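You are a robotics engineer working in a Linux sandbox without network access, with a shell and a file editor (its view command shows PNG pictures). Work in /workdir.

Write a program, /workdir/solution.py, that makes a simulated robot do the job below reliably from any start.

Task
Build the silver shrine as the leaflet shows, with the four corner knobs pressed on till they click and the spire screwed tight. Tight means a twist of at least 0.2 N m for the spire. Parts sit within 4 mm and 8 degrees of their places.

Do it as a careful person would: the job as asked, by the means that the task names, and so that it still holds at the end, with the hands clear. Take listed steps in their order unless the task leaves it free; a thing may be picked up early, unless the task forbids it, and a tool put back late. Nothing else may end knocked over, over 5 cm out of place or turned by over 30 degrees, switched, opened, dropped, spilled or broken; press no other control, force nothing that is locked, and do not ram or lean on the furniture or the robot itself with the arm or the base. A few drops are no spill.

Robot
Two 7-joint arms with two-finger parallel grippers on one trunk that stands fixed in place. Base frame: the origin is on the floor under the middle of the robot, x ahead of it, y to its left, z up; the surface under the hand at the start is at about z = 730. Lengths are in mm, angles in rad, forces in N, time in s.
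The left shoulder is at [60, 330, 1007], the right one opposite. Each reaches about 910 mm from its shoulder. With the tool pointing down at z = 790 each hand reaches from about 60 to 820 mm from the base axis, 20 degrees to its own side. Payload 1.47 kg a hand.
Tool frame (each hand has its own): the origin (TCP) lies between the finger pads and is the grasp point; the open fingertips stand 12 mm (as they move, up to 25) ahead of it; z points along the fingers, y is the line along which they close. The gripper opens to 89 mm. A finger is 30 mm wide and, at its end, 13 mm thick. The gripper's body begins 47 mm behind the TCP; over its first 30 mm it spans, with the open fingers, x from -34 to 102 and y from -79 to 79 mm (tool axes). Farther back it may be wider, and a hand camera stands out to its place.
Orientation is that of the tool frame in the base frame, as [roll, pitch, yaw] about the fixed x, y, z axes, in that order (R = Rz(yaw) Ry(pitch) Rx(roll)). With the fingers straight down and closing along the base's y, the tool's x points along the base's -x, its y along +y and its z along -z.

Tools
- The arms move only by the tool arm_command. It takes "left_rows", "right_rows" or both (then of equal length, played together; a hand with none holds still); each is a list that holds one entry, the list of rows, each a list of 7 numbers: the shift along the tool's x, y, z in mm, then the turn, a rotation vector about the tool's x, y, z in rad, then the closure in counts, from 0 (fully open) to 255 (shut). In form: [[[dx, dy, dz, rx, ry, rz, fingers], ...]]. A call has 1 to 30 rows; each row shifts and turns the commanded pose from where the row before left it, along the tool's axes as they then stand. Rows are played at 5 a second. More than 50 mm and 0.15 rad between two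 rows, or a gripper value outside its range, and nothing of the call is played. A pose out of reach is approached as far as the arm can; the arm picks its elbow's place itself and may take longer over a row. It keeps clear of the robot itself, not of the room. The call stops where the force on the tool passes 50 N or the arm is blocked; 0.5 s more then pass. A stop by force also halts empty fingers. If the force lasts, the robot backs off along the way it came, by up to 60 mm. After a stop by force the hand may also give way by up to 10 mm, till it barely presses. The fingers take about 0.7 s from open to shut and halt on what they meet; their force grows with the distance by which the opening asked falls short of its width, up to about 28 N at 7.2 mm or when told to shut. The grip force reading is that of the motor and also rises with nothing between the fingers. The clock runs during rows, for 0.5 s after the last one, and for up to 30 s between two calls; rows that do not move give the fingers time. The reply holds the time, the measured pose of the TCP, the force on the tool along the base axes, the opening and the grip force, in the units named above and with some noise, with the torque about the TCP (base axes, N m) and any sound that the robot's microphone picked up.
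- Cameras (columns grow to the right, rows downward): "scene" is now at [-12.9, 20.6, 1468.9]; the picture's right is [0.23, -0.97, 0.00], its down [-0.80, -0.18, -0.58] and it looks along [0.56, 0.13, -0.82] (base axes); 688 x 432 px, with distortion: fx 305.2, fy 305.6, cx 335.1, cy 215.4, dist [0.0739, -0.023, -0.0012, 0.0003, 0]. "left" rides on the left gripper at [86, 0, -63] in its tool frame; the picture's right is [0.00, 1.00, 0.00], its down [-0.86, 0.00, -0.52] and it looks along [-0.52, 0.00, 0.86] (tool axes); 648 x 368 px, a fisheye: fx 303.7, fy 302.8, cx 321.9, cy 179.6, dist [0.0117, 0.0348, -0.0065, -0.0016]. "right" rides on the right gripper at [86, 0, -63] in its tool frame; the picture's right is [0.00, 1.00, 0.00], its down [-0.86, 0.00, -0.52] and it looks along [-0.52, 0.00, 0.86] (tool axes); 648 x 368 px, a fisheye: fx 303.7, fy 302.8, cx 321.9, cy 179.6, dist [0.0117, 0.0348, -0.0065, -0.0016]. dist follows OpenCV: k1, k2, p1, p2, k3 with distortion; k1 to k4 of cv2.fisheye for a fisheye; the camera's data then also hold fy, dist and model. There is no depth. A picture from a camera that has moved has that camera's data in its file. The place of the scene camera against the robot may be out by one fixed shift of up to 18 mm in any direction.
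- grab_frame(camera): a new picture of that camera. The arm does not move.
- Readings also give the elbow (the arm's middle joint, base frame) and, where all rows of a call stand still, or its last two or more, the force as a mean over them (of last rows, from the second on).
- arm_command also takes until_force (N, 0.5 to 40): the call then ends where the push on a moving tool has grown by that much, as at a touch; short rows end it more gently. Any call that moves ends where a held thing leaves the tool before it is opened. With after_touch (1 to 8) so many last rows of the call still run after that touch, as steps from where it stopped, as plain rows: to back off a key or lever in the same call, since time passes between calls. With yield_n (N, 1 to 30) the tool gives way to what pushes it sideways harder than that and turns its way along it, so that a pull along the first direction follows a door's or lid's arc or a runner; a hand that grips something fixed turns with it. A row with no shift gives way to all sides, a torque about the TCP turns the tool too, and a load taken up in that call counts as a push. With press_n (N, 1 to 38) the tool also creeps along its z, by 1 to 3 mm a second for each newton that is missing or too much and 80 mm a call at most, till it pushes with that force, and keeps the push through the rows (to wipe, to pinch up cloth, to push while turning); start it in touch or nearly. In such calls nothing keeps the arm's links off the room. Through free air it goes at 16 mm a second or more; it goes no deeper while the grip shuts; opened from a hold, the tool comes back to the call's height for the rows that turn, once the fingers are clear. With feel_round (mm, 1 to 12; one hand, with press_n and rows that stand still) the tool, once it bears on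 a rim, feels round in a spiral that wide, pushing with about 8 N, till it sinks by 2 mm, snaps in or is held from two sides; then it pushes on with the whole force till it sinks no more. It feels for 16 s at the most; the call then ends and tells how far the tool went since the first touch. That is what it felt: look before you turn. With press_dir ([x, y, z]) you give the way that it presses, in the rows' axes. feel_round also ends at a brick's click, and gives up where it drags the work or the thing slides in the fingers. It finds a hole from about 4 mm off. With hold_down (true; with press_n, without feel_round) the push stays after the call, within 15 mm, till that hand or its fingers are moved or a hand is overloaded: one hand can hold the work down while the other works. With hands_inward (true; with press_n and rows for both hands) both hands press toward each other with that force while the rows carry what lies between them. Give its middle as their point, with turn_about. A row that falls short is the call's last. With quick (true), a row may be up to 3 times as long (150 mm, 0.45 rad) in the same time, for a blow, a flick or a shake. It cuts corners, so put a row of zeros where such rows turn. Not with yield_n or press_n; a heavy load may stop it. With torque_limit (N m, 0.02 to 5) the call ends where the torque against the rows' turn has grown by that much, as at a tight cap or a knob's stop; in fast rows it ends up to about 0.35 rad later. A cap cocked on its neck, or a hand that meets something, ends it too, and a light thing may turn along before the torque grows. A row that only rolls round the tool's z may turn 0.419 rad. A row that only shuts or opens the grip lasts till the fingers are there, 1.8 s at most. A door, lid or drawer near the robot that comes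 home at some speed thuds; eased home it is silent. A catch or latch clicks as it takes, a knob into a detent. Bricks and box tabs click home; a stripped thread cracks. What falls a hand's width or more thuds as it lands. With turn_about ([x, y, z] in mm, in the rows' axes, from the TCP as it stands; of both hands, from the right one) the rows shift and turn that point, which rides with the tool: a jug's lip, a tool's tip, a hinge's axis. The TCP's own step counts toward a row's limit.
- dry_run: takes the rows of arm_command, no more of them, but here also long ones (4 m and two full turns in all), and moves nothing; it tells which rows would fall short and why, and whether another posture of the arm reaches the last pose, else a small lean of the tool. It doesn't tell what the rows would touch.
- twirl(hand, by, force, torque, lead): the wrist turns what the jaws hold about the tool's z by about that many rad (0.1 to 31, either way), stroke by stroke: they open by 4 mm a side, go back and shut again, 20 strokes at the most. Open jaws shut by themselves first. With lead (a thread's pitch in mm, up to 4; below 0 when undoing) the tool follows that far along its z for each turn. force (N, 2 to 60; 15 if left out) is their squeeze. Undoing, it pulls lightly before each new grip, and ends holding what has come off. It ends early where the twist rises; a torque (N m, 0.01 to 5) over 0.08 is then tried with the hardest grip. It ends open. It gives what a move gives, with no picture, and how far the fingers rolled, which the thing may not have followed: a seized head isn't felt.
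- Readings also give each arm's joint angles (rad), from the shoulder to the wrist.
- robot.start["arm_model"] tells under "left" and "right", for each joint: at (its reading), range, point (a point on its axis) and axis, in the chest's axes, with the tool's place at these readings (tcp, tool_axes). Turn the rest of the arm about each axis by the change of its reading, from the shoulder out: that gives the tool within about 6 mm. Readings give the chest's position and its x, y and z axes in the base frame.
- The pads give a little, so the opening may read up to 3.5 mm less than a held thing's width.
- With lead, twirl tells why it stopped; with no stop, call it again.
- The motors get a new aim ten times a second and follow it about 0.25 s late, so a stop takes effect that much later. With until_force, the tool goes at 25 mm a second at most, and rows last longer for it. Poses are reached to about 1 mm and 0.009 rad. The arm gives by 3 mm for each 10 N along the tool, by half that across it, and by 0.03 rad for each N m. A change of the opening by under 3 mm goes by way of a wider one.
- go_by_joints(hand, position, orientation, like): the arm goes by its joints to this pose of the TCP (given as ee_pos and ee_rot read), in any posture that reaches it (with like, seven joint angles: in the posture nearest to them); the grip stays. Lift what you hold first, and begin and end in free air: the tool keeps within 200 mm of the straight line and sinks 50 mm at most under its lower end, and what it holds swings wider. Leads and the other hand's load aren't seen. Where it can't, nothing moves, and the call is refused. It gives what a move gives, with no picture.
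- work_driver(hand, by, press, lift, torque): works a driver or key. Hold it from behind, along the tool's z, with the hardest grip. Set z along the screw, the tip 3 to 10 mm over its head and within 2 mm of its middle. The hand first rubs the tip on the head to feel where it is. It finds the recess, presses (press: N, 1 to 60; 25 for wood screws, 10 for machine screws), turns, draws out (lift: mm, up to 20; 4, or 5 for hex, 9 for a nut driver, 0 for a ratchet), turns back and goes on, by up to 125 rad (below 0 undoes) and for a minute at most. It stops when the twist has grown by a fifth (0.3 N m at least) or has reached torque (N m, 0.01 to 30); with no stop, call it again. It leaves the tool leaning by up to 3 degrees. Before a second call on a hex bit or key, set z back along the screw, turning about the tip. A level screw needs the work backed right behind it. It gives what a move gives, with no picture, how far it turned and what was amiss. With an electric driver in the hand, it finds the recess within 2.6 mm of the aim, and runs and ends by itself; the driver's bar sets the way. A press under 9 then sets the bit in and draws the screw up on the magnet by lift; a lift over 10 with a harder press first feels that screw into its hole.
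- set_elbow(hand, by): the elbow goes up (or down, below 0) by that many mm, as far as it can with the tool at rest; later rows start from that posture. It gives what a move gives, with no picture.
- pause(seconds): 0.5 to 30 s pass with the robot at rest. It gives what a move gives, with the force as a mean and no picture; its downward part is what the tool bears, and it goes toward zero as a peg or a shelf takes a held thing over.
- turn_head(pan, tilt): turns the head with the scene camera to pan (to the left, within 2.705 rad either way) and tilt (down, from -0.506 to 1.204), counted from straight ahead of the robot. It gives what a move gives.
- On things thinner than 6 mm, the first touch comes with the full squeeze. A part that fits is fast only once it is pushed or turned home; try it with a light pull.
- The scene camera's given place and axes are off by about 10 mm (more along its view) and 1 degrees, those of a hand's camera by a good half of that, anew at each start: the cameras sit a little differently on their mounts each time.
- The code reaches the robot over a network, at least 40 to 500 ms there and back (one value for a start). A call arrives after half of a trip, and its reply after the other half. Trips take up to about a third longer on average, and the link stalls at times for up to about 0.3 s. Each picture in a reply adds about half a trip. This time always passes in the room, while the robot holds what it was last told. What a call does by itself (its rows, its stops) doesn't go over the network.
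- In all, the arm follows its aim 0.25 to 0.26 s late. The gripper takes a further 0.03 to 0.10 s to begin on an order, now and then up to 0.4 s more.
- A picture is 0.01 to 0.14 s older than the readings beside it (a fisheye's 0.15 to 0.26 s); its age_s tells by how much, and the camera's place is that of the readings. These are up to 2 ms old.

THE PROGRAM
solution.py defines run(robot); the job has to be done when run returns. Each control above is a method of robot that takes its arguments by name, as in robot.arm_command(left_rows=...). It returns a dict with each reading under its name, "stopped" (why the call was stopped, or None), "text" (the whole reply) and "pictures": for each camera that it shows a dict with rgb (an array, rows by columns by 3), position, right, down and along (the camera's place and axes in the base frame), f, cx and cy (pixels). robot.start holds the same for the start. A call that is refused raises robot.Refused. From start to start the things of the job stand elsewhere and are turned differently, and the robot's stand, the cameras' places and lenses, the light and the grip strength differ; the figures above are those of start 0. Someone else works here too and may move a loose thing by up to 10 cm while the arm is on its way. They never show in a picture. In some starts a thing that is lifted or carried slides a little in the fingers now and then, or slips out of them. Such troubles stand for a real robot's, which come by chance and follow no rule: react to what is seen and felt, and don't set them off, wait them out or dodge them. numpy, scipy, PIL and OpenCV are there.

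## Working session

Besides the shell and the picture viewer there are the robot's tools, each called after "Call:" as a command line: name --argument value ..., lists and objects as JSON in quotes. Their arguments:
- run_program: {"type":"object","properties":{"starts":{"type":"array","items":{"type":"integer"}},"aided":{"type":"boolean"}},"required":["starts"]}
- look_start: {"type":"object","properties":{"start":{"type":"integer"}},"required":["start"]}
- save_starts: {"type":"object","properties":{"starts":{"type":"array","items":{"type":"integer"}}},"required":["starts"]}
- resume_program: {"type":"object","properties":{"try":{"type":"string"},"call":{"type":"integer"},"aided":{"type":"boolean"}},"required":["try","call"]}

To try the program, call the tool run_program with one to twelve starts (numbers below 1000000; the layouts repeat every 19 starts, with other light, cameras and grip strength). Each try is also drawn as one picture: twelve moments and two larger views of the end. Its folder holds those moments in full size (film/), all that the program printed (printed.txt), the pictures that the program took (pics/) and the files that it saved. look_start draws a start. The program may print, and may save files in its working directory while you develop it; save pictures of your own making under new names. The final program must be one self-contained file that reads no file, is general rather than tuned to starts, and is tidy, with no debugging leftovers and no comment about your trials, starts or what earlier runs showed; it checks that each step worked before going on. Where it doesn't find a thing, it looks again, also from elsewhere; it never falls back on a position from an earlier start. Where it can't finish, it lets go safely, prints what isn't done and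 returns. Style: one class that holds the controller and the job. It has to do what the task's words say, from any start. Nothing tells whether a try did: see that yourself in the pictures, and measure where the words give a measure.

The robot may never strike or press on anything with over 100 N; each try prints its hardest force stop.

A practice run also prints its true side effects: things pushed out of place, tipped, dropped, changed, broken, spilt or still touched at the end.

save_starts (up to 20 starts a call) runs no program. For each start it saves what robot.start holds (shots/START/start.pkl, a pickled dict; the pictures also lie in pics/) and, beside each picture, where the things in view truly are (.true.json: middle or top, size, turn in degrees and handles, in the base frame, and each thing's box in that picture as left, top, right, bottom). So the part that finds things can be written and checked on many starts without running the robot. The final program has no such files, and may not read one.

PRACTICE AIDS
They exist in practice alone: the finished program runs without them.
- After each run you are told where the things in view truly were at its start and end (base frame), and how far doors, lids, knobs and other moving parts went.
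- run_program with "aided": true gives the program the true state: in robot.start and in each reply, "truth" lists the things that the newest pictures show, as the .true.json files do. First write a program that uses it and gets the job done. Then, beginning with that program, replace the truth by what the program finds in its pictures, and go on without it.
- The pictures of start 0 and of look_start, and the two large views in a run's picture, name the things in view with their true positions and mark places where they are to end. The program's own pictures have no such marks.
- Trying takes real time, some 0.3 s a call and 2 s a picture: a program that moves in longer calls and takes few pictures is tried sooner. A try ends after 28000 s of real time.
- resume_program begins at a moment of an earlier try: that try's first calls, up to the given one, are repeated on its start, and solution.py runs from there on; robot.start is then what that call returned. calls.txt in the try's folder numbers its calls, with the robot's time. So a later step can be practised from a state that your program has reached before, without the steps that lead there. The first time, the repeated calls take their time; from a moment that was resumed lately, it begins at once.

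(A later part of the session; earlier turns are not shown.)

```bash
cd /workdir; sed -n 318,445p src/a_head.py; cat src/c_see.py
```

```text
           for width, z in ((19, -2), (20, 23), (14, 48), (14, 60), (14, 73), (19, 110))
           for lean, depth in ((-QUARTER, 7), (QUARTER, 7), (-1.1, 7), (-2.05, 7), (-1.1, 1), (2.05, 1))]),
    "canopy": kind(
        {"silver": [box(0, 0, 180, 134, 0, 12)], "gold": turned((3, 36), (3, 86))},
        turns=2, entry=20, holds=grips(48, 28, 19, around(24), LEANS[:7]),
        holes=rims(rectangle(0, 0, 180, 134, 12), *[ring(x, y, 4, 12, 12) for x, y in CORNERS],
                   rectangle(0, -52, 33.2, 7.4, 12), rectangle(0, 52, 33.2, 7.4, 12)),
        unseen=turned((30, 12), (24, 18), (24, 36))),
    "knob": kind(
        {"gold": turned((9, 0), (9, 11.5), (5.5, 12.5), (8.2, 17), (4.3, 21.5), (0, 30))},
        entry=8, holds=grips(18, 7, 2, around(24)) + grips(16.4, 17, 13, around(24), cost=1, use="stand")),
    "gable": kind(
        {"gold": cut_out((15, -12), (15, 0), (40, 0), (40, 7), (32, 12), (27.5, 19), (18, 22), (0, 37))},
        turns=2, entry=12, holds=plate_grips(21, 12, 30, (80, 3.5))),
    "dome": kind(
        {"silver": turned((23.5, 0), (23.5, 3), (26.5, 6), (28.5, 12), (27.4, 18), (24.5, 23), (19, 30),
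                          (11.5, 36), (11.5, 42))},
        entry=50,
        holds=grips(56, 12, 4, around(24)) + [grip(56, 12, lean, 8, around(24)) for lean in (np.pi, -2.5, -2.0)]),
    "spire": kind(
        {"gold": turned((12.8, 0), (12.8, 13), (7.5, 14.5), (10.5, 17), (11.5, 21), (10.5, 24),
                        (7, 27.5), (4, 31), (3, 37), (0, 42.5))},
        entry=2, holds=[grip(25.5, 7, 0, 5, around(24), use="mount")] + grips(25.5, 9, 1.5, around(24), use="stand")
        + grips(23, 21, 16, around(24), cost=1, use="stand")),
}

# Where parts stand in the tray's racks, and how many lie loose.
RACKS = {
    "arch": [pose((45, 130, 20))],
    "seat": [pose((-215, 80, 16))],
    "vase": [pose((-53, y, 14)) for y in (78, 132)],
    "railing": [pose((x, -60, 19)) for x in (185, 295)],
    "pillar": [pose((x, 120, 20)) for x in (155, 210, 265, 320)],
    "gable": [pose((x, 20, 20)) for x in (185, 295)],
}
LOOSE = {"canopy": 1, "cushion": 1, "dome": 1, "spire": 1, "knob": 4}

# The leaflet's steps: the kind of part, the thing that it goes on and its places there.
STEPS = [
    ("arch", "platform", [pose((0, 52, 0))]),
    ("seat", "platform", [pose((0, 8, 0))]),
    ("cushion", "platform", [pose((0, 8, 20))]),
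    ("vase", "platform", [pose((x, -42, 0)) for x in (-36, 36)]),
    ("railing", "platform", [pose((x, 0, 0), np.pi / 2) for x in (-75, 75)]),
    ("pillar", "platform", [pose((x, y, 0)) for x, y in CORNERS]),
    ("canopy", "platform", [pose((0, 0, 105))]),
    ("knob", "canopy", [pose((x, y, 12)) for x, y in CORNERS]),
    ("gable", "canopy", [pose((0, y, 12)) for y in (52, -52)]),
    ("dome", "canopy", [pose((0, 0, 36))]),
    ("spire", "canopy", [pose((0, 0, 84))]),
]


# ---------------------------------------------------------------- pictures

def project(lens, points):
    """Pixels of points given in a fisheye camera's frame."""
    radius = np.hypot(points[..., 0], points[..., 1]) + 1e-9
    angle = np.arctan2(radius, points[..., 2])
    t = np.minimum(angle ** 2, 2.5)
    scale = angle * (1 + t * (lens[4] + t * (lens[5] + t * (lens[6] + t * lens[7])))) / radius
    return points[..., :2] * scale[..., None] * lens[:2] + lens[2:4]


def sample(image, pixels):
    """Values of an 8-bit image, from 0 to 1, at a two-dimensional array of pixels."""
    return cv2.remap(image, pixels.astype(np.float32), None, cv2.INTER_LINEAR) / np.float32(255)


def read_picture(picture, hand):
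    """Turns a hand camera's picture into masks of the materials and of what the fingers leave clear."""
    smooth = cv2.GaussianBlur(picture["rgb"].astype(np.float32), (0, 0), 0.6)
    logs, bright = np.log(smooth + 2), smooth.max(-1)
    red, blue = logs[..., 0] - logs[..., 1], logs[..., 2] - logs[..., 1]
    mat = (blue > 0.3) & (red < 0) & (bright > 35)
    if mat.sum() > 2000:
        red = red - np.clip(np.median(red[mat]) + 0.24, -0.15, 0.15)
        blue = blue - np.clip(np.median(blue[mat]) - 0.48, -0.15, 0.15)
    dark = (bright < 52) & (abs(blue) < 0.3) & (abs(red) < 0.25)
    dark[:170] = False
    labels = cv2.connectedComponents(cv2.morphologyEx(np.uint8(dark), cv2.MORPH_OPEN, np.ones((5, 5))))[1]
    rows, columns = np.indices(dark.shape)
    hidden = (labels > 0) & np.isin(labels, labels[-4])
    hidden |= np.hypot(columns - picture["cx"], rows - picture["cy"]) > 330
    masks = {"clear": 1 - cv2.dilate(np.uint8(hidden), np.ones((5, 5))),
             "blue": ramp(blue - red, 0.25, 0.5),
             "wood": ramp(red - blue, 0.0, 0.4),
             "gold": ramp(-blue, 0.55, 0.8) * ramp(red, 0.7, 0.5),
             "red": ramp(red, 0.6, 0.9),
             "silver": ramp(abs(red - blue - 0.07), 0.4, 0.22) * ramp(bright, 25, 50),
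             "glare": ramp(smooth[..., :2].min(-1), 215, 235)}
    u, _, vt = np.linalg.svd(np.array([picture["right"], picture["down"], picture["along"]], float).T)
    return Record(hand=hand, rgb=np.ascontiguousarray(picture["rgb"], np.uint8),
                  masks={name: np.uint8(255 * mask) for name, mask in masks.items()},
                  edges={}, given=pose(picture["position"], u @ vt),
                  lens=np.array([picture["f"], picture["fy"], picture["cx"], picture["cy"],
                                 *picture["dist"][:4]]))


def outline(pieces, seen):
    """Points and tangents of the outline of convex pieces whose pose before the camera is seen."""
    facing = pose(turn=np.cross(unit(apply(seen, pieces[0].mean(0))), UP)) @ seen
    samples, sides = [], []
    for piece in pieces:
        local = apply(facing, piece)
        flat = 300 * local[:, :2] / np.maximum(local[:, 2:], 5)
        i = cv2.convexHull(np.float32(flat), returnPoints=False)[:, 0]
        j = np.append(i[1:], i[0])
        edge, run = flat[j] - flat[i], piece[j] - piece[i]
        length = norm(edge, axis=1) + 1e-9
        normal = edge[:, ::-1] * (1, -1) / length[:, None]
        sides.append(np.column_stack([normal, -(normal * flat[i]).sum(1)]))
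        ends = np.cumsum(length)
        along = np.arange(1.25, ends[-1], max(2.5, ends[-1] / 800))
        k = np.searchsorted(ends, along)
        share = (1 - (ends[k] - along) / length[k])[:, None]
        samples.append(np.column_stack([piece[i][k] + share * run[k], unit(run)[k],
                                        flat[i][k] + share * edge[k] + 0.4 * normal[k], np.ones(len(k))]))
    samples = np.vstack(samples)
    firsts = np.cumsum([0] + [len(s) for s in sides[:-1]])
    outside = np.maximum.reduceat(samples[:, 6:] @ np.vstack(sides).T, firsts, axis=1).min(1) > 0
    return samples[outside, :6]


def crossings(view, seen, samples):
    """The pixels of an outline's samples, and its tangents and outward normals there."""
    pixels = project(view.lens, apply(seen, samples[:, :3]))
    tangent = unit(project(view.lens, apply(seen, samples[:, :3] + 0.1 * samples[:, 3:])) - pixels)
    # ------------------------------------------------------------- the model

    def add(self, name, where, state, carrier=None):
        thing = Record(name=name, kind=KINDS[name], pose=where, state=state, carrier=carrier)
        self.things.append(thing)
        return thing

    def named(self, name, *states):
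        return [t for t in self.things if t.name == name and (not states or t.state in states)]

    def update(self, thing, where):
        """Gives a thing a new pose; what it carries goes along."""
        change = where @ inv(thing.pose)
        thing.pose = where
        for other in self.things:
            if other.carrier is thing:
                self.update(other, change @ other.pose)

    def centre(self, thing):
        return apply(thing.pose, thing.kind.middle)

    def deck(self):
        """The plate that is uppermost on the shrine."""
        return (self.named("canopy", "mounted") or [self.platform])[0]

    def relief(self, *without):
        """Height map of the table with all known things on it but these."""
        relief = np.full(MAP_SHAPE, TABLE_Z, np.float32)
        pieces = [apply(t.pose, piece) for t in self.things for piece in t.kind.pieces
                  if t.state not in ("held", "lost") and not any(t is w for w in without)]
        for piece in sorted(pieces, key=lambda p: p[:, 2].max()):
            corners = np.int32(np.rint(16 * (piece[:, :2] - MAP_CORNER)[:, ::-1]))
            cv2.fillConvexPoly(relief, cv2.convexHull(corners), float(piece[:, 2].max()), shift=4)
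        return relief

    # ---------------------------------------------------------------- seeing

    def eye(self, view):
        """The camera's true pose for a picture."""
        return shifted(view.given, self.offsets[view.hand]) @ self.mounts[view.hand]

    def masked(self, view, pieces, grow):
        """A copy of a view in which these pieces, given in the base frame, count as not seen."""
        cover, before = np.zeros(view.rgb.shape[:2], np.uint8), inv(self.eye(view))
        for piece in pieces:
            points = apply(before, (piece[:, None] + piece[None, ::max(1, len(piece) // 8)]).reshape(-1, 3) / 2)
            points = np.vstack([points, apply(before, piece)])
            if points[:, 2].max() > 0:
                cv2.fillConvexPoly(cover, cv2.convexHull(np.int32(project(view.lens, points))), 255)
        clear = np.minimum(view.masks["clear"], 255 - cv2.dilate(cover, np.ones((2 * grow + 1,) * 2)))
        return Record(**{**vars(view), "masks": {**view.masks, "clear": clear}})

    def votes(self, views, material, points):
        """For a two-dimensional array of points, the share of the views that show the material there."""
        total, count = 0, 0
        for view in views:
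            pixels = project(view.lens, np.float32(apply(inv(self.eye(view)), points)))
            clear = sample(view.masks["clear"], pixels)
            total, count = total + clear * sample(view.masks[material], pixels), count + clear
        return np.float32(total / np.maximum(count, 1.5))

    def fit(self, shape, views, seen_by, sigma, spreads, relief=None):
        """Fits the numbers x so that the shape, at seen_by(x, view), lies on the pictures' edges.

        sigma is how far each number is expected to be from zero, spreads how
        many pixels from the shape an edge is looked for in each round.
        """
        count, sigma = len(sigma), np.array(sigma, float)
        x = np.zeros(count + len(views))
        for spread in spreads:
            rows, total = [np.zeros((0, len(x) + 3))], 0
            for index, view in enumerate(views):
                seen = seen_by(x[:count] * sigma, view)
                nudged = np.array([seen_by((x[:count] + 1e-3 * e) * sigma, view) for e in np.eye(count)])
                parts = [(material, outline(pieces, seen)) for material, pieces in shape.skins.items()]
                if shape.holes is not None and spread < 4:
                    parts.append((None, shape.holes))
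                for material, samples in parts:
                    total += len(samples)
                    if relief is not None:
                        eye = self.eye(view)
                        samples = samples[in_sight(relief, apply(eye @ seen, samples[:, :3]), eye[:3, 3])]
                    if not len(samples):
                        continue
                    pixels, normal, offset, strength, visible = find_edges(view, seen, samples, material, spread)
                    moved = samples[:, :3] @ nudged[:, :3, :3].transpose(0, 2, 1) + nudged[:, None, :3, 3]
                    slopes = np.zeros((len(samples), len(x)))
                    slopes[:, :count] = 1e3 * ((project(view.lens, moved) - pixels) * normal).sum(-1).T
                    slopes[:, count + index] = 0.7 if material else 0
                    offset = offset - slopes[:, count:] @ x[count:]
                    rows.append(np.column_stack([slopes, offset, strength, np.full(len(offset), index)])[visible])
            rows = np.vstack(rows)
            slopes, (offset, strength, source) = rows[:, :-3], rows[:, -3:].T
            step = np.zeros(len(x))
            for _ in range(5):
                weight = strength / (1 + ((offset - slopes @ step) / (0.4 * spread)) ** 2)
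                normal_matrix = slopes.T @ (slopes * weight[:, None]) + np.eye(len(x))
                step = np.linalg.solve(normal_matrix, slopes.T @ (weight * offset) - x)
            x += step
        support = strength * np.exp(-0.5 * ((offset - slopes @ step) / 0.8) ** 2)
        return Record(x=x[:count] * sigma, score=support.sum() / max(len(support), 0.3 * total, 1),
                      scores=[support[source == i].mean() if (source == i).sum() > 20 else np.nan
                              for i in range(len(views))])

    def refine(self, shape, guess, views, sigma, spreads=(6, 4, 2.5, 1.5, 1.2), relief=None, axes=np.eye(4)):
        """Fits a pose near the guess; sigma holds the shifts along and the turns about the axes."""
        pivot = pose(apply(guess, shape.middle), axes[:3, :3])
        local = inv(pivot) @ guess
        before = {id(view): inv(self.eye(view)) @ pivot for view in views}
        result = self.fit(shape, views, lambda x, view: before[id(view)] @ twist(x) @ local, sigma, spreads, relief)
        result.pose = pivot @ twist(result.x) @ local
        return result

    def best_views(self, views, point, count, relief=None):
        """The views that show a point from nearest and from the most different sides."""
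        offers = []
        for view in views:
            eye = self.eye(view)
            circle = project(view.lens, apply(inv(eye), point + ring(0, 0, 15)))
            if sample(view.masks["clear"], circle[None]).mean() > 0.8 and (
                    relief is None or in_sight(relief, point[None], eye[:3, 3])[0]):
                offers.append((view, eye[:3, 3] - point))
        chosen = []
        while offers and len(chosen) < count:
            worth = [min([norm(unit(ray) - unit(c[1])) for c in chosen] + [0.6]) / norm(ray) for _, ray in offers]
            chosen.append(offers.pop(np.argmax(worth)))
        return [view for view, _ in chosen]

    def scan(self, name, views, z, allowed=lambda point: True):
        """Poses, the likeliest first, where a map at height z shows the kind's main rectangle."""
        shape, step = KINDS[name], 5
        corner = shape.skins[shape.material][0].max(0)
        x, y = np.mgrid[150:850:step, -550:700:step]
        votes = self.votes(views, shape.material, np.stack([x, y, np.full(x.shape, z)], -1))
        reach = int(norm(corner[:2]) + 20) // step
        u, v = step * np.mgrid[-reach:reach + 1, -reach:reach + 1]
        yaws, responses = np.arange(0, np.pi, 12 / norm(corner)), []
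        for yaw in yaws:
            beyond = np.maximum(abs(u * np.cos(yaw) + v * np.sin(yaw)) - corner[0],
                                abs(v * np.cos(yaw) - u * np.sin(yaw)) - corner[1])
            inner, outer = beyond < 0, (beyond > 5) & (beyond < 22)
            responses.append(cv2.filter2D(votes, -1, np.float32(inner / inner.sum() - outer / outer.sum()),
                                          borderType=cv2.BORDER_CONSTANT))
        response, yaw = np.max(responses, 0), yaws[np.argmax(responses, 0)]
        peaks = np.argwhere((response == cv2.dilate(response, np.ones((21, 21)))) & (response > 0.25))
        peaks = [(i, j) for i, j in peaks if allowed(np.array([x[i, j], y[i, j], z]))]
        return [pose((x[i, j], y[i, j], z - corner[2]), yaw[i, j] + flip)
                for i, j in sorted(peaks, key=lambda p: -response[p[0], p[1]])[:3]
                for flip in (0, np.pi)[:3 - shape.turns]]

    def spots(self, shape, views, mask, known):
        """Points, the likeliest first, where the views' masks agree on a lump that is none of the known pieces."""
        step = 3
        x, y = np.meshgrid(*[np.arange(m - r, m + r, step) for m, r in zip(self.tray.pose[:2, 3], (260, 500))],
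                           indexing="ij")
        floor, size = heights(self.relief(), np.stack([x, y], -1)), min(np.median(shape.size), 45) / step
        floor = cv2.erode(floor, np.ones((3, 3)))
        views = [self.masked(view, known, 3) for view in views]
        levels, responses = np.arange(TABLE_Z + 8, self.deck().pose[2, 3] + 80, 7), []
        for z in levels:
            votes = self.votes(views, mask, np.stack([x, y, np.full(x.shape, z)], -1))
            lump = cv2.GaussianBlur(votes, (0, 0), size / 4) - 0.7 * cv2.GaussianBlur(votes, (0, 0), size)
            responses.append(lump * (z > floor + 1) * (z < floor + max(36, 0.7 * shape.size.max())))
        response, z = np.max(responses, 0), levels[np.argmax(responses, 0)]
        response = np.float32(response * (response > 0.12))
        if shape.size.max() > 60:
            response = cv2.GaussianBlur(response ** 4, (0, 0), shape.size.max() / (5 * step)) ** 0.25
        peaks = np.argwhere((response == cv2.dilate(response, np.ones((7, 7)))) & (response > 0.05))
        points = [np.array([x[i, j], y[i, j], z[i, j]]) for i, j in sorted(peaks, key=lambda p: -response[p[0], p[1]])]
        return sorted(points, key=lambda point: sum(norm((point - blank)[:2]) < 25 for blank in self.blanks))

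    def recognise(self, shape, point, reach, views, relief):
        """Poses, the likeliest first, in which a part that rests near a point matches the pictures' edges."""
        grid = np.mgrid[-reach:reach:3.0, -reach:reach:3.0, :1].reshape(3, -1).T
        grid = point + grid[norm(grid, axis=1) < reach]
        maps = [edge_maps(view, shape.material) * (view.masks["clear"] > 0) for view in views]
        befores, outlines, offers = [inv(self.eye(view)) for view in views], {}, []
        for attitude in attitudes(shape):
            centred = attitude @ pose(-shape.middle)
            spots, score = resting(relief, grid, apply(centred, shape.points)), 0
            for view, edges, before in zip(views, maps, befores):
                seen = before @ shifted(centred, point)
                side = tuple(np.rint(5 * unit(inv(seen)[:3, 3] - shape.middle)))
                if side not in outlines:
                    samples = outline(shape.skins[shape.material], seen)
                    outlines[side] = samples[::len(samples) // 48 + 1]
                samples = outlines[side]
                normals = crossings(view, seen, samples)[2]
                directions = np.rint(bearing(normals.T) * 8 / np.pi).astype(int) % 16
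                pixels = project(view.lens, np.float32(apply(before, spots[:, None] + apply(centred, samples[:, :3]))))
                pixels = np.clip(np.rint(pixels).astype(int), 0, np.array(edges.shape[:0:-1]) - 1)
                score = score + edges[directions, pixels[..., 1], pixels[..., 0]].sum(1) / max(len(samples), 1)
            offers.append((score.max(), shifted(centred, spots[score.argmax()])))
        return [where for _, where in sorted(offers, key=lambda offer: -offer[0])]

    def fit_with_mounts(self, shape, guess, views, spreads, apart=0.0):
        """Fits a level thing's place with the errors of the cameras' mounts and of the arms against each other."""
        def errors(x, hand):
            return SIDE[hand] * np.r_[x[4:6], 0], self.mounts[hand] @ twist(x[6:12] if hand == "left" else x[12:])

        def seen_by(x, view):
            offset, mount = errors(x, view.hand)
            return inv(shifted(view.given, offset) @ mount) @ guess @ pose(x[:3], x[3])

        sigma = [10, 10, 0.1, 0.05, apart, apart] + 2 * [5, 5, 5, 0.006, 0.006, 0.006]
        result = self.fit(shape, views, seen_by, sigma, spreads)
        result.pose = guess @ pose(result.x[:3], result.x[3])
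        result.offsets, result.mounts = ({hand: errors(result.x, hand)[i] for hand in SIDE} for i in (0, 1))
        return result
```

```bash
cd /workdir; cat src/d_find.py
```

```text
    # --------------------------------------------------------------- finding

    def photograph(self, hand):
        self.command("pause", seconds=0.5)
        view = read_picture(self.robot.grab_frame(camera=hand)["pictures"][hand], hand)
        view.tool = self.tcp(hand)
        view.hands = [apply(self.tcp(h), piece) for h in SIDE for piece in finger_pieces(min(self.width(h), OPEN))]
        view.hands += [apply(self.tcp(h) @ part.hold, piece) for h, part in self.held.items() if part
                       for piece in part.kind.pieces]
        return self.masked(view, view.hands, 4) if self.calibrated else view

    def viewpoint(self, hand, point, heading, distance, pitch):
        """A tool pose, clear and in reach, whose camera sees the point from about that side and distance."""
        body, relief = self.body(hand), self.relief()
        wide, mark = widened(relief, 20) + 25, np.r_[point[:2], max(point[2], heights(relief, point))]
        options = itertools.product((0, 0.3, -0.3, 0.6, -0.6, 1.0, -1.0), (0, 0.35, -0.3, 0.65), (0, 40, 80, 140, 200))
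        for turn, lean, more in sorted(options, key=lambda o: abs(o[0]) + abs(o[1]) * (1 + 4 * pitch) + o[2] / 150):
            frame = downward(point, heading + turn, pitch + lean) @ pose(-CAMERA - (distance + more) * GAZE)
            if (above(wide, apply(frame, body)) and in_sight(relief, mark[None], apply(frame, CAMERA))[0]
                    and self.strain(hand, frame, relief) < np.inf):
                return frame
        return None

    def look_at(self, hand, point, turns, distance, pitch=0.0):
        """Pictures of a point from several sides, which are counted from the side away from the shoulder."""
        self.park(OTHER[hand])
        if self.held[hand] is None and self.opening[hand] < 70:
            self.jaws(hand, 70)
        views = []
        for turn in turns:
            frame = self.viewpoint(hand, point, self.outward(hand, point) + turn, distance, pitch)
            if frame is not None and self.follow(hand, frame):
                views.append(self.photograph(hand))
        if self.held[hand] is None:
            self.recent += views
        return views

    def survey(self, turn=0.0):
        """Pictures of the whole table from high above."""
        views = []
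        for hand, spots in (("left", ((400, 380, -0.3), (600, 280, 0.3), (480, 120, 0))),
                            ("right", ((480, -50, 0), (600, -230, -0.3), (400, -330, 0.3)))):
            self.park(OTHER[hand])
            if self.held[hand] is None and self.opening[hand] < OPEN:
                self.jaws(hand, OPEN)
            for x, y, heading in spots:
                if self.follow(hand, downward((x, y, MAT_Z), heading + turn, 0.5) @ pose(-CAMERA - 430 * GAZE)):
                    views.append(self.photograph(hand))
        return views

    def on_tray(self, point, margin):
        return (abs(apply(inv(self.tray.pose), point)[:2]) < TRAY_HALF + margin).all()

    def locate_plate(self, name, views, z, *without):
        """The best fit of the platform or the canopy with its top at height z, or None."""
        shape, relief = KINDS[name], self.relief(*without) if self.calibrated else None
        others = [t.pose for t in self.things if t.name in ("platform", "canopy") and t.state == "loose"
                  and not any(t is w for w in without)]
        fits = []
        for guess in self.scan(name, views, z, lambda p: self.on_tray(p, 20)
                               and all(norm(p[:2] - other[:2, 3]) > 100 for other in others)):
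            best = self.best_views(views, apply(guess, shape.middle), 6)
            fits += [self.refine(shape, guess @ pose((0, y, 0)), best, (10, 10, 0.5, 0.003, 0.003, 0.08),
                                 (14, 8, 5, 3, 2, 1.5), relief) for y in (-12, 12) if best]
        fit = max(fits, key=lambda f: f.score, default=None)
        return fit if fit and fit.score > 0.15 else None

    def explore(self):
        """Finds the tray and the platform, calibrates the cameras on them and finds all else."""
        for turn in (0, 0.5, -0.5):
            views = self.survey(turn)
            fits = [self.fit_with_mounts(KINDS["tray"], guess, views, (16, 10, 6, 4, 2.5, 1.5))
                    for guess in self.scan("tray", views, MAT_Z)[:2]]
            tray = max(fits, key=lambda f: f.score, default=None)
            if tray is None or tray.score < 0.25:
                continue
            self.things, self.mounts = [], tray.mounts
            self.add("trunk", np.eye(4), "fixed")
            self.tray = self.add("tray", tray.pose, "fixed")
            for name, places in RACKS.items():
                for place in places:
                    self.add(name, tray.pose @ place, "racked", self.tray)
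            self.add("leaflet", self.locate_leaflet(views), "fixed")
            platform = self.locate_plate("platform", views, MAT_Z + PLATFORM_HEIGHT)
            if platform is None:
                continue
            self.platform = self.add("platform", platform.pose, "loose")
            close = self.calibrate()
            if close:
                views = [self.masked(view, view.hands, 4) for view in views + close]
                tray = self.refine(KINDS["tray"], tray.pose, views[:-len(close)], LEVEL, relief=self.relief(self.tray))
                self.update(self.tray, levelled(tray.pose, MAT_Z))
                for name, count in LOOSE.items():
                    for _ in range(count):
                        self.add(name, None, "lost")
                self.find_lost(views)
                return
        raise RuntimeError("the tray or the platform was not found")

    def locate_leaflet(self, views):
        """The leaflet stands behind the tray."""
        fits = [self.refine(KINDS["leaflet"], self.tray.pose @ pose((x, 220, TABLE_Z - MAT_Z)), views,
                            (30, 15, 0.01, 0.001, 0.001, 0.06), (20, 12, 8, 5, 3, 2)) for x in (-80, -20, 40, 100)]
        return max(fits, key=lambda f: f.score).pose

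    def calibrate(self):
        """Finds how both cameras sit, from pictures of the platform; returns these, or None."""
        middle, views = self.platform.pose[:3, 3], []
        for hand in ("right", "left"):
            self.park(OTHER[hand])
            for turn, pitch, height, ahead, aside in CALIBRATION_POSES:
                frame = downward(middle + height * UP, self.outward(hand, middle) + SIDE[hand] * turn, pitch)
                frame = shifted(frame, (frame[:3, 0] * (ahead - 90 * pitch) + frame[:3, 1] * aside) * (1, 1, 0))
                if self.posture(hand, frame) is not None and self.follow(hand, frame):
                    views.append(self.photograph(hand))
        fit = self.fit_with_mounts(KINDS["platform"], self.platform.pose, views, (14, 9, 6, 4, 2.5, 1.5, 1.2, 1.2), 1)
        if np.nanmin(fit.scores) < 0.08 or fit.score < 0.2:
            return None
        self.mounts, self.offsets, self.calibrated = fit.mounts, fit.offsets, True
        self.update(self.platform, fit.pose)
        return views

    def move_shrine(self, where, share=1.0):
        """Moves the model of the shrine that share of the way to where its deck was seen."""
        deck = self.deck()
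        change = inv(deck.pose) @ levelled(where, deck.pose[2, 3])
        moved = deck.pose @ pose(share * change[:3, 3], share * bearing(change[:, 0]))
        self.update(self.platform, moved @ inv(deck.pose) @ self.platform.pose)

    def track_shrine(self, views):
        """Finds the shrine in these pictures; returns how far it has moved, or None if they do not show it."""
        deck = self.deck()
        relief, old = self.relief(deck), deck.pose
        fit, wider = (self.refine(deck.kind, old, views, (5, 5, 0.4, 0.002, 0.002, 0.04), spreads, relief)
                      for spreads in ((2.5, 1.5, 1.2), (9, 6, 4, 2.5, 1.5, 1.2)))
        anywhere = self.locate_plate(deck.name, views, old[2, 3] + deck.kind.pieces[0][:, 2].max(),
                                     self.platform, *[t for t in self.things if t.state == "mounted"])
        if anywhere and anywhere.pose[:3, 0] @ old[:3, 0] > 0:
            anywhere = self.refine(deck.kind, anywhere.pose, views, LEVEL, (2.5, 1.5, 1.2), relief)
            wider = max(wider, anywhere, key=lambda f: f.score)
        if wider.score > 1.25 * fit.score:
            fit = wider
        if fit.score < 0.15:
            return None
        self.move_shrine(fit.pose, 0.6 if near(fit.pose, old, 1.5, 0.01) else 1)
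        return norm((fit.pose - old)[:2, 3])

    def measure_shrine(self, hand, count=1):
        """Measures where the shrine stands from straight above, with more pictures if it has moved."""
        deck, views = self.deck(), []
        for turn in (0, 1.6, -1.6):
            views += self.look_at(hand, deck.pose[:3, 3], [turn], 270, OVERHEAD)
            moved = self.track_shrine(views) if len(views) >= count else None
            if moved is not None and (moved < 1.5 or len(views) > 2):
                return
        for turn in (0, 0.5, -0.5):
            self.track_shrine(self.survey(turn))
            views = self.look_at(hand, deck.pose[:3, 3], (-1.6, 0, 1.6), 270, OVERHEAD)
            if views and self.track_shrine(views) is not None:
                return
        raise RuntimeError(f"the {deck.name} was not found again")

    def settle(self, shape, guess, views, relief, spreads=(6, 4, 2.5, 1.5, 1.2)):
        """Fits a loose part freely; if it may stand upright or lie flat on what is under it, it is taken to."""
        fit = self.refine(shape, guess, views, (4, 4, 4, 0.15, 0.15, 0.15), spreads, relief)
        if shape.reversible and tilt(fit.pose) > QUARTER:
            fit.pose = fit.pose @ pose(2 * shape.middle, (np.pi, 0, 0))
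        top = fit.pose[:3, 2] if shape.stands else fit.pose[:3, 1] * np.sign(fit.pose[2, 1])
        if top[2] > 0.97 and (shape.stands or shape.turns == 2):
            middle, turn = apply(fit.pose, shape.middle), unit(np.cross(top, UP)) * np.arccos(min(top[2], 1))
            flat = pose(middle, rot(turn) @ fit.pose[:3, :3]) @ pose(-shape.middle)
            sunk = np.median(heights(relief, middle + ring(0, 0, 2))) - apply(flat, shape.points)[:, 2].min()
            level = self.refine(shape, shifted(flat, sunk * UP), views, LEVEL, (4, 2.5, 1.5, 1.2), relief)
            if level.score > 0.85 * fit.score or near(level.pose, fit.pose, 3.5, 0.1):
                return level
        return fit

    def homes(self, name):
        """The poses in the racks and on the shrine where a part of this kind can sit and none is known to."""
        poses = [self.tray.pose @ place for place in RACKS.get(name, [])]
        poses += [self.deck().pose @ place for part, base, places in STEPS for place in places
                  if part == name and base == self.deck().name]
        return [p for p in poses if not any(near(p, t.pose, 8, 4) for t in self.named(name, "racked", "mounted"))]

    def identify(self, name, point, views, relief, tries, reach=0):
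        """The best fit of a kind of part to a lump seen near a point, however it may lie."""
        shape = KINDS[name]
        views = self.best_views(views, np.r_[point[:2], max(point[2], heights(relief, point)) + 5], 5, relief)
        if len(views) < 2:
            return Record(score=0)
        reach = max(reach, 8 + 0.1 * shape.size.max() + 0.4 * (shape.size.max() - np.median(shape.size)))
        fits = [self.settle(shape, guess, views, relief)
                for guess in self.recognise(shape, point, reach, views[:3], relief)[:tries]]
        fits += [self.refine(shape, home, views, (1, 1, 1, 0.02, 0.02, 0.02), (2.5, 1.5, 1.2), relief)
                 for home in self.homes(name) if norm((home[:3, 3] - point)[:2]) < reach]
        fit = max(fits, key=lambda f: f.score)
        if not shape.turns:
            fit.pose = pose(fit.pose[:3, 3], bearing(fit.pose[:, 2])) @ pose(turn=(0, tilt(fit.pose), 0))
        return fit

    def find_lost(self, views):
        """Finds in these pictures what it can of the parts whose place is not known."""
        for canopy in self.named("canopy", "lost"):
            fit = self.locate_plate("canopy", views, MAT_Z + 12)
            if fit:
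                canopy.pose, canopy.state = fit.pose, "loose"
        for material in ("red", "silver", "gold"):
            lost = [t for t in self.things if t.state == "lost" and t.kind.material == material]
            if not lost:
                continue
            names, relief, offers = sorted({t.name for t in lost}), self.relief(), []
            smallest = min((t.kind for t in lost), key=lambda shape: shape.size.prod())
            known = [apply(t.pose, piece) for t in self.things if t.state not in ("held", "lost")
                     for piece in t.kind.skins.get(material, [])]
            for point in self.spots(smallest, views, material, known)[:len(lost) + 4]:
                offers += [(name, self.identify(name, point, views, relief, 3)) for name in names]
                if len(lost) == 1 and offers[-1][1].score > 0.25:
                    break
            for name, fit in sorted(offers, key=lambda offer: -offer[1].score):
                parts = self.named(name, "lost")
                if parts and fit.score > 0.15 and self.vacant(apply(fit.pose, KINDS[name].middle)):
                    parts[0].pose, parts[0].state = fit.pose, "seen"

    def vacant(self, point):
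        """Whether no known part has its middle at this point."""
        return all(norm(self.centre(t) - point) > 14 for t in self.things if t.state not in ("held", "lost"))

    def examine(self, part, point):
        """Looks at a point from close by and from three sides, to see whether and just how a part lies there."""
        views = self.look_at(self.nearest(point), point, (-1.9, 0, 1.9), 150 + part.kind.size.max() / 2)
        fit = self.identify(part.name, point, views, self.relief(part), 6, 35 * (part.state == "lost"))
        part.state = "lost"
        if fit.score > 0.17 and self.vacant(apply(fit.pose, part.kind.middle)):
            part.pose, part.state = fit.pose, "loose"
        else:
            self.blanks.append(point)

    def retrace(self, part):
        """Looks for a part that has slipped out: where it was taken, and where the last pictures have changed."""
        before, self.recent, part.state = self.recent[:1] + self.recent[1:][-3:], [], "lost"
        for earlier in before:
            self.park(OTHER[earlier.hand])
            self.jaws(earlier.hand, 70)
            if self.follow(earlier.hand, earlier.tool):
                self.recent.append(self.photograph(earlier.hand))
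                self.recent[-1].masks["changed"] = changes(self.recent[-1], earlier)
        points = [self.centre(part)]
        if self.recent:
            spots = self.spots(part.kind, self.recent, "changed", [apply(part.pose, p) for p in part.kind.pieces])
            stayed = self.refine(part.kind, part.pose, self.recent, LEVEL, (2.5, 1.5), self.relief()).score > 0.2
            points = points + spots[:3] if stayed else spots[:3] + points
        for point in points:
            if part.state == "lost":
                self.examine(part, point)

    def seek(self, part, turn):
        """Looks for a lost part around where it was last, then all over the table."""
        views = []
        if part.pose is not None:
            point = np.r_[self.centre(part)[:2], MAT_Z + 20]
            views = self.look_at(self.nearest(point), point, turn + np.array([-2.2, -0.7, 0.7, 2.2]), 280)
            self.find_lost(views)
        if part.state == "lost":
            self.find_lost(views + self.survey(turn))
```

```bash
cd /workdir; cat src/e_plan.py
```

```text
    # -------------------------------------------------------------- planning

    def crowding(self, reliefs, tool, narrow, wide):
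        """A cost for how near the hand comes to things on its way to a pose; infinite if it touches."""
        points = apply(tool, hand_points(narrow, min(wide, OPEN)))
        if approach(tool)[2] < 0.995:
            points = np.vstack([points, points[::2] + 20 * approach(tool)])
        allowance = 0.15 * (points[:, 2] - points[:, 2].min())
        cells, least = cell_of(points), np.inf
        for relief, (margin, cost) in zip(reliefs[::-1], MARGINS[::-1]):
            if (points[:, 2] - np.minimum(margin, allowance) < relief[cells] + 0.5).any():
                break
            least = cost
        return least

    def strain(self, hand, tool, relief):
        """A cost for how near to its limits the arm is at a tool pose; infinite if it cannot be there."""
        key = (hand, *np.rint(tool[:3, 3] / 8), *np.rint(30 * tool[:3, 1:3].ravel()))
        if key not in self.postures:
            self.postures[key] = self.posture(hand, tool)
        angles = self.postures[key]
        if angles is None or not above(relief, self.arm_points(hand, angles)):
            return np.inf
        snags = sum(hand == other and near(tool, where, 45, 0.3) for other, where in self.snags)
        return (0.1 * abs(angles[6]) + 3 * max(0, abs(angles[6]) - 2.5) + 4 * max(0, 0.85 - angles[3])
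                + 2 * max(0, 0.5 - abs(angles[5])) + 3 * snags)

    def rater(self, shape, ends, parts):
        """A function that rates a grip, by its number, on a part at one of these poses.

        The parts stand at the first of the poses. The function returns each
        hand's cost by heading, and the spare opening to use by heading.
        """
        @functools.lru_cache(None)
        def reliefs(index):
            relief = self.relief(*parts[index:index + 1])
            return [widened(relief, margin) for margin, _ in MARGINS]

        @functools.lru_cache(None)
        def rate(end, number):
            hold, maps = shape.grips[number], reliefs(min(end, len(parts)))
            tools = ends[end] @ hold.tools
            costs, spares = np.full((2, len(tools)), np.inf), np.zeros(len(tools))
            corners = np.vstack(finger_pieces(hold.width))
            for i, tool in enumerate(tools):
                if slant(tool) == np.inf or not above(maps[-1], apply(tool, corners)):
                    continue
                cost, spares[i] = min((self.crowding(maps, tool, hold.width, hold.width + spare) + extra, spare)
                                      for spare, extra in ((18, 0), (8, 0.6)))
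                if cost < np.inf:
                    costs[:, i] = [cost + slant(tool) + self.strain(hand, tool, maps[0])
                                   + self.strain(hand, shifted(tool, 50 * approach(tool)), maps[0]) for hand in SIDE]
            return costs, spares

        return rate

    def plan_carry(self, parts, base, places, uses):
        """Chooses which part one hand carries to which place next, and how; None if none can."""
        shape = parts[0].kind
        ends = [part.pose for part in parts] + [base.pose @ place for place in places]
        rate, plans, costs = self.rater(shape, ends, parts), {}, np.full((len(parts), len(places)), 1e3)
        for i, j in np.ndindex(costs.shape):
            bounds = [hold.cost + slant(ends[i] @ hold.tools).min() + slant(ends[len(parts) + j] @ hold.tools).min()
                      if hold.use in uses else np.inf for hold in shape.grips]
            for number in np.argsort(bounds):
                if bounds[number] > costs[i, j] - 0.4:
                    break
                hold, (taking, spares) = shape.grips[number], rate(i, number)
                if bounds[number] - slant(ends[i] @ hold.tools).min() + taking.min() > costs[i, j] - 0.2:
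                    continue
                putting, rooms = rate(len(parts) + j, number)
                turn = hold.headings[:, None] - hold.headings
                total = hold.cost + taking[:, :, None] + putting[:, None] + mismatch(shape, turn)
                h, a, b = np.unravel_index(total.argmin(), total.shape)
                if total[h, a, b] < costs[i, j]:
                    costs[i, j], hand = total[h, a, b], list(SIDE)[h]
                    plans[i, j] = Record(part=parts[i], base=base, place=places[j], cost=costs[i, j], meeting=None,
                                         target=places[j] @ pose(turn=turn[b, a]),
                                         take=Record(hand=hand, grip=hold, tool=hold.tools[a], spare=spares[a]),
                                         put=Record(hand=hand, grip=hold, tool=hold.tools[a], spare=rooms[b]))
        return plans.get(min(zip(*linear_sum_assignment(costs)), key=lambda pair: costs[pair]))

    def stations(self, shape):
        """Roomy points on the mat, beside the tray and on the canopy, where a part could be put down."""
        relief = self.relief()
        room = 4 * cv2.distanceTransform(np.uint8(abs(relief - self.tray.pose[2, 3]) < 1)[::4, ::4], cv2.DIST_L2, 5)
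        points = [apply(self.tray.pose, (470, -30, TABLE_Z - MAT_Z))]
        points += [apply(canopy.pose, (x, 0, 12)) for canopy in self.named("canopy", "mounted") for x in (-62, 62)]
        for _ in range(4):
            i, j = np.unravel_index(room.argmax(), room.shape)
            points.append(np.r_[MAP_CORNER + (4 * i, 4 * j), self.tray.pose[2, 3]])
            cv2.circle(room, (int(j), int(i)), 25, 0, -1)
        return [p for p in points if abs(heights(relief, p + ring(0, 0, shape.size.max() / 2 + 4)) - p[2]).max() < 1.5]

    def meeting(self, take, put):
        """A pose in the air where both hands can grip a part at once in these ways; None if there is none."""
        gap = inv(take.tool) @ put.tool
        points = hand_points(put.grip.width, put.grip.width + put.spare)[::2]
        if any(in_hand(apply(pose((0, 0, a)) @ gap @ pose((0, 0, -b)), points), take.grip.width, 3)
               for a, b in ((0, 0), (0, 25), (25, 0), (0, 50), (50, 0))):
            return None
        across = unit(take.tool[:3, 2] - put.tool[:3, 2])
        aligned = pose(turn=Rotation.align_vectors([(0, -SIDE[take.hand], 0)], [across])[0].as_matrix())
        relief = widened(self.relief(), 20) + 25
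        for z, y in itertools.product((900, 970, 1040, 1110), (0, 100, -100)):
            offers = []
            for roll in around(12):
                where = pose((430, y, z), (0, roll, 0)) @ aligned
                tools = [(move.hand, where @ move.tool @ pose((0, 0, -back))) for move in (take, put) for back in (0, 80)]
                if all(slant(tool) < np.inf and above(relief, apply(tool, points)) for _, tool in tools):
                    offers.append((sum(self.strain(hand, tool, relief) + slant(tool) for hand, tool in tools), where))
            cost, where = min(offers, key=lambda offer: offer[0], default=(np.inf, None))
            if cost < np.inf:
                return where
        return None

    def plan_handover(self, part, base, places):
        """Chooses how one hand takes a part and gives it to the other, which mounts it; None if they cannot."""
        shape = part.kind
        rate = self.rater(shape, [part.pose] + [base.pose @ place for place in places], [part])
        takes, puts = [], []
        for (number, hold), (h, hand) in itertools.product(enumerate(shape.grips), enumerate(SIDE)):
            costs, spares = rate(0, number)
            takes += [Record(hand=hand, grip=hold, tool=hold.tools[a], spare=spares[a], cost=hold.cost + costs[h, a])
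                      for a in np.argsort(costs[h])[:2] if costs[h, a] < np.inf]
            for j in range(len(places)) if hold.use == "mount" and abs(hold.lean) < 0.5 else ():
                costs, spares = rate(1 + j, number)
                b = costs[h].argmin()
                puts += [Record(hand=hand, grip=hold, tool=tool, spare=spares[b], cost=hold.cost + costs[h, b],
                                place=places[j], turn=hold.headings[b] - heading)
                         for tool, heading in zip(hold.tools, hold.headings)
                         if costs[h, b] + mismatch(shape, hold.headings[b] - heading) < np.inf]
        pairs = [(take, put) for take in takes for put in puts if take.hand != put.hand
                 and take.tool[:3, 2] @ put.tool[:3, 2] < 0.3]
        for take, put in sorted(pairs, key=lambda pair: pair[0].cost + pair[1].cost)[:1500]:
            where = self.meeting(take, put)
            if where is not None:
                return Record(part=part, base=base, place=put.place, cost=take.cost + put.cost, meeting=where,
                              target=put.place @ pose(turn=put.turn), take=take, put=put)
        return None

    def plan_regrip(self, part, upright):
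        """Chooses how a part is put down where it can be gripped better, upright or as it lies; None if it cannot."""
        shape, poses = part.kind, []
        for point in self.stations(shape):
            if upright:
                poses.append(pose(point))
            elif point[2] < MAT_Z + 5 and norm((point - self.centre(part))[:2]) > 30:
                for turn in (2.4, -2.4):
                    lying = pose(turn=turn - bearing(part.pose[:, 2])) @ pose(turn=part.pose[:3, :3]) @ pose(-shape.middle)
                    poses.append(shifted(lying, point - apply(lying, shape.points)[:, 2].min() * UP))
        if not poses:
            return None
        return self.plan_carry([part], self.tray, [inv(self.tray.pose) @ where for where in poses],
                               ("mount", "stand") if upright else ("mount", "stand", "pass"))

    def slides(self, part):
        """Shifts, the best first, that take a part along what it lies on to where it has more room."""
        relief, points = self.relief(part), apply(part.pose, part.kind.points)
        floor, passable = points[:, 2].min(), cv2.erode(relief, np.ones((5, 5)))
        room = np.minimum(cv2.distanceTransform(np.uint8(relief < floor + 5), cv2.DIST_L2, 5), 35)
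        room = room + 0.3 * np.minimum(cv2.distanceTransform(np.uint8(relief < floor + 70), cv2.DIST_L2, 5), 90)
        offers = []
        for direction in ring(0, 0, 1, corners=24):
            way = [np.zeros(3)]
            while len(way) < 26 and above(passable, points + way[-1] + 5 * direction + 2 * UP) and (
                    heights(relief, self.centre(part) + way[-1] + 5 * direction + ring(0, 0, 14)) > floor - 5).all():
                way.append(way[-1] + 5 * direction)
            rooms = heights(room, np.array(way)[:, None] + points)
            gains = rooms.min(1) + rooms.mean(1) - 0.5 * np.arange(len(way))
            offers.append((gains.max() - gains[0], way[gains.argmax()]))
        return [shift for gain, shift in sorted(offers, key=lambda offer: -offer[0]) if gain > 3]

    def plan_drag(self, part):
        """Chooses how shut fingertips slide a part that cannot be gripped; None if they cannot."""
        relief, body, middle = widened(self.relief(part), 2), hand_points(0, 0), self.centre(part)
        surface, tips = self.relief(), body[body[:, 2] > fingertip(0) - 10]
        spots = middle + np.vstack([np.zeros(3), *[ring(0, 0, radius, corners=8) for radius in (4, 8, 16)]])
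        touches = []
        for heading, lean in itertools.product(around(12), LEANS[:9]):
            frame = downward((0, 0, 0), heading, lean)
            frame = frame @ pose((15 * np.sign(lean), 0, -fingertip(0)))
            for spot in resting(surface, spots, apply(frame, tips)):
                tool = shifted(frame, spot)
                if spot[2] < middle[2] + 25 and above(relief + 1.5, apply(tool, tips)):
                    touches.append((norm((spot - middle)[:2]) / 3 + slant(tool), tool))
        touches.sort(key=lambda touch: touch[0])
        for shift, (_, tool) in itertools.product(self.slides(part)[:6], touches[:400]):
            way = [shifted(tool, share * shift) for share in np.linspace(0, 1, 8)]
            if all(above(relief, apply(frame, body)) for frame in way):
                costs = {hand: sum(self.strain(hand, frame, relief) for frame in (shifted(tool, 50 * UP), tool, way[-1]))
                         for hand in SIDE}
                if min(costs.values()) < 9:
                    return Record(part=part, hand=min(costs, key=costs.get), tool=tool, shift=shift)
        return None

    def plan(self, parts, base, places):
        """The next move of one of the parts: to its place if it can go there, else to where it can be regripped."""
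        plan = self.plan_carry(parts, base, places, ("mount",))
        for part in parts:
            plan = (plan or part.kind.stands and self.plan_regrip(part, True) or self.plan_handover(part, base, places)
                    or tilt(part.pose) > 0.5 and self.plan_regrip(part, False))
        return plan or None
```

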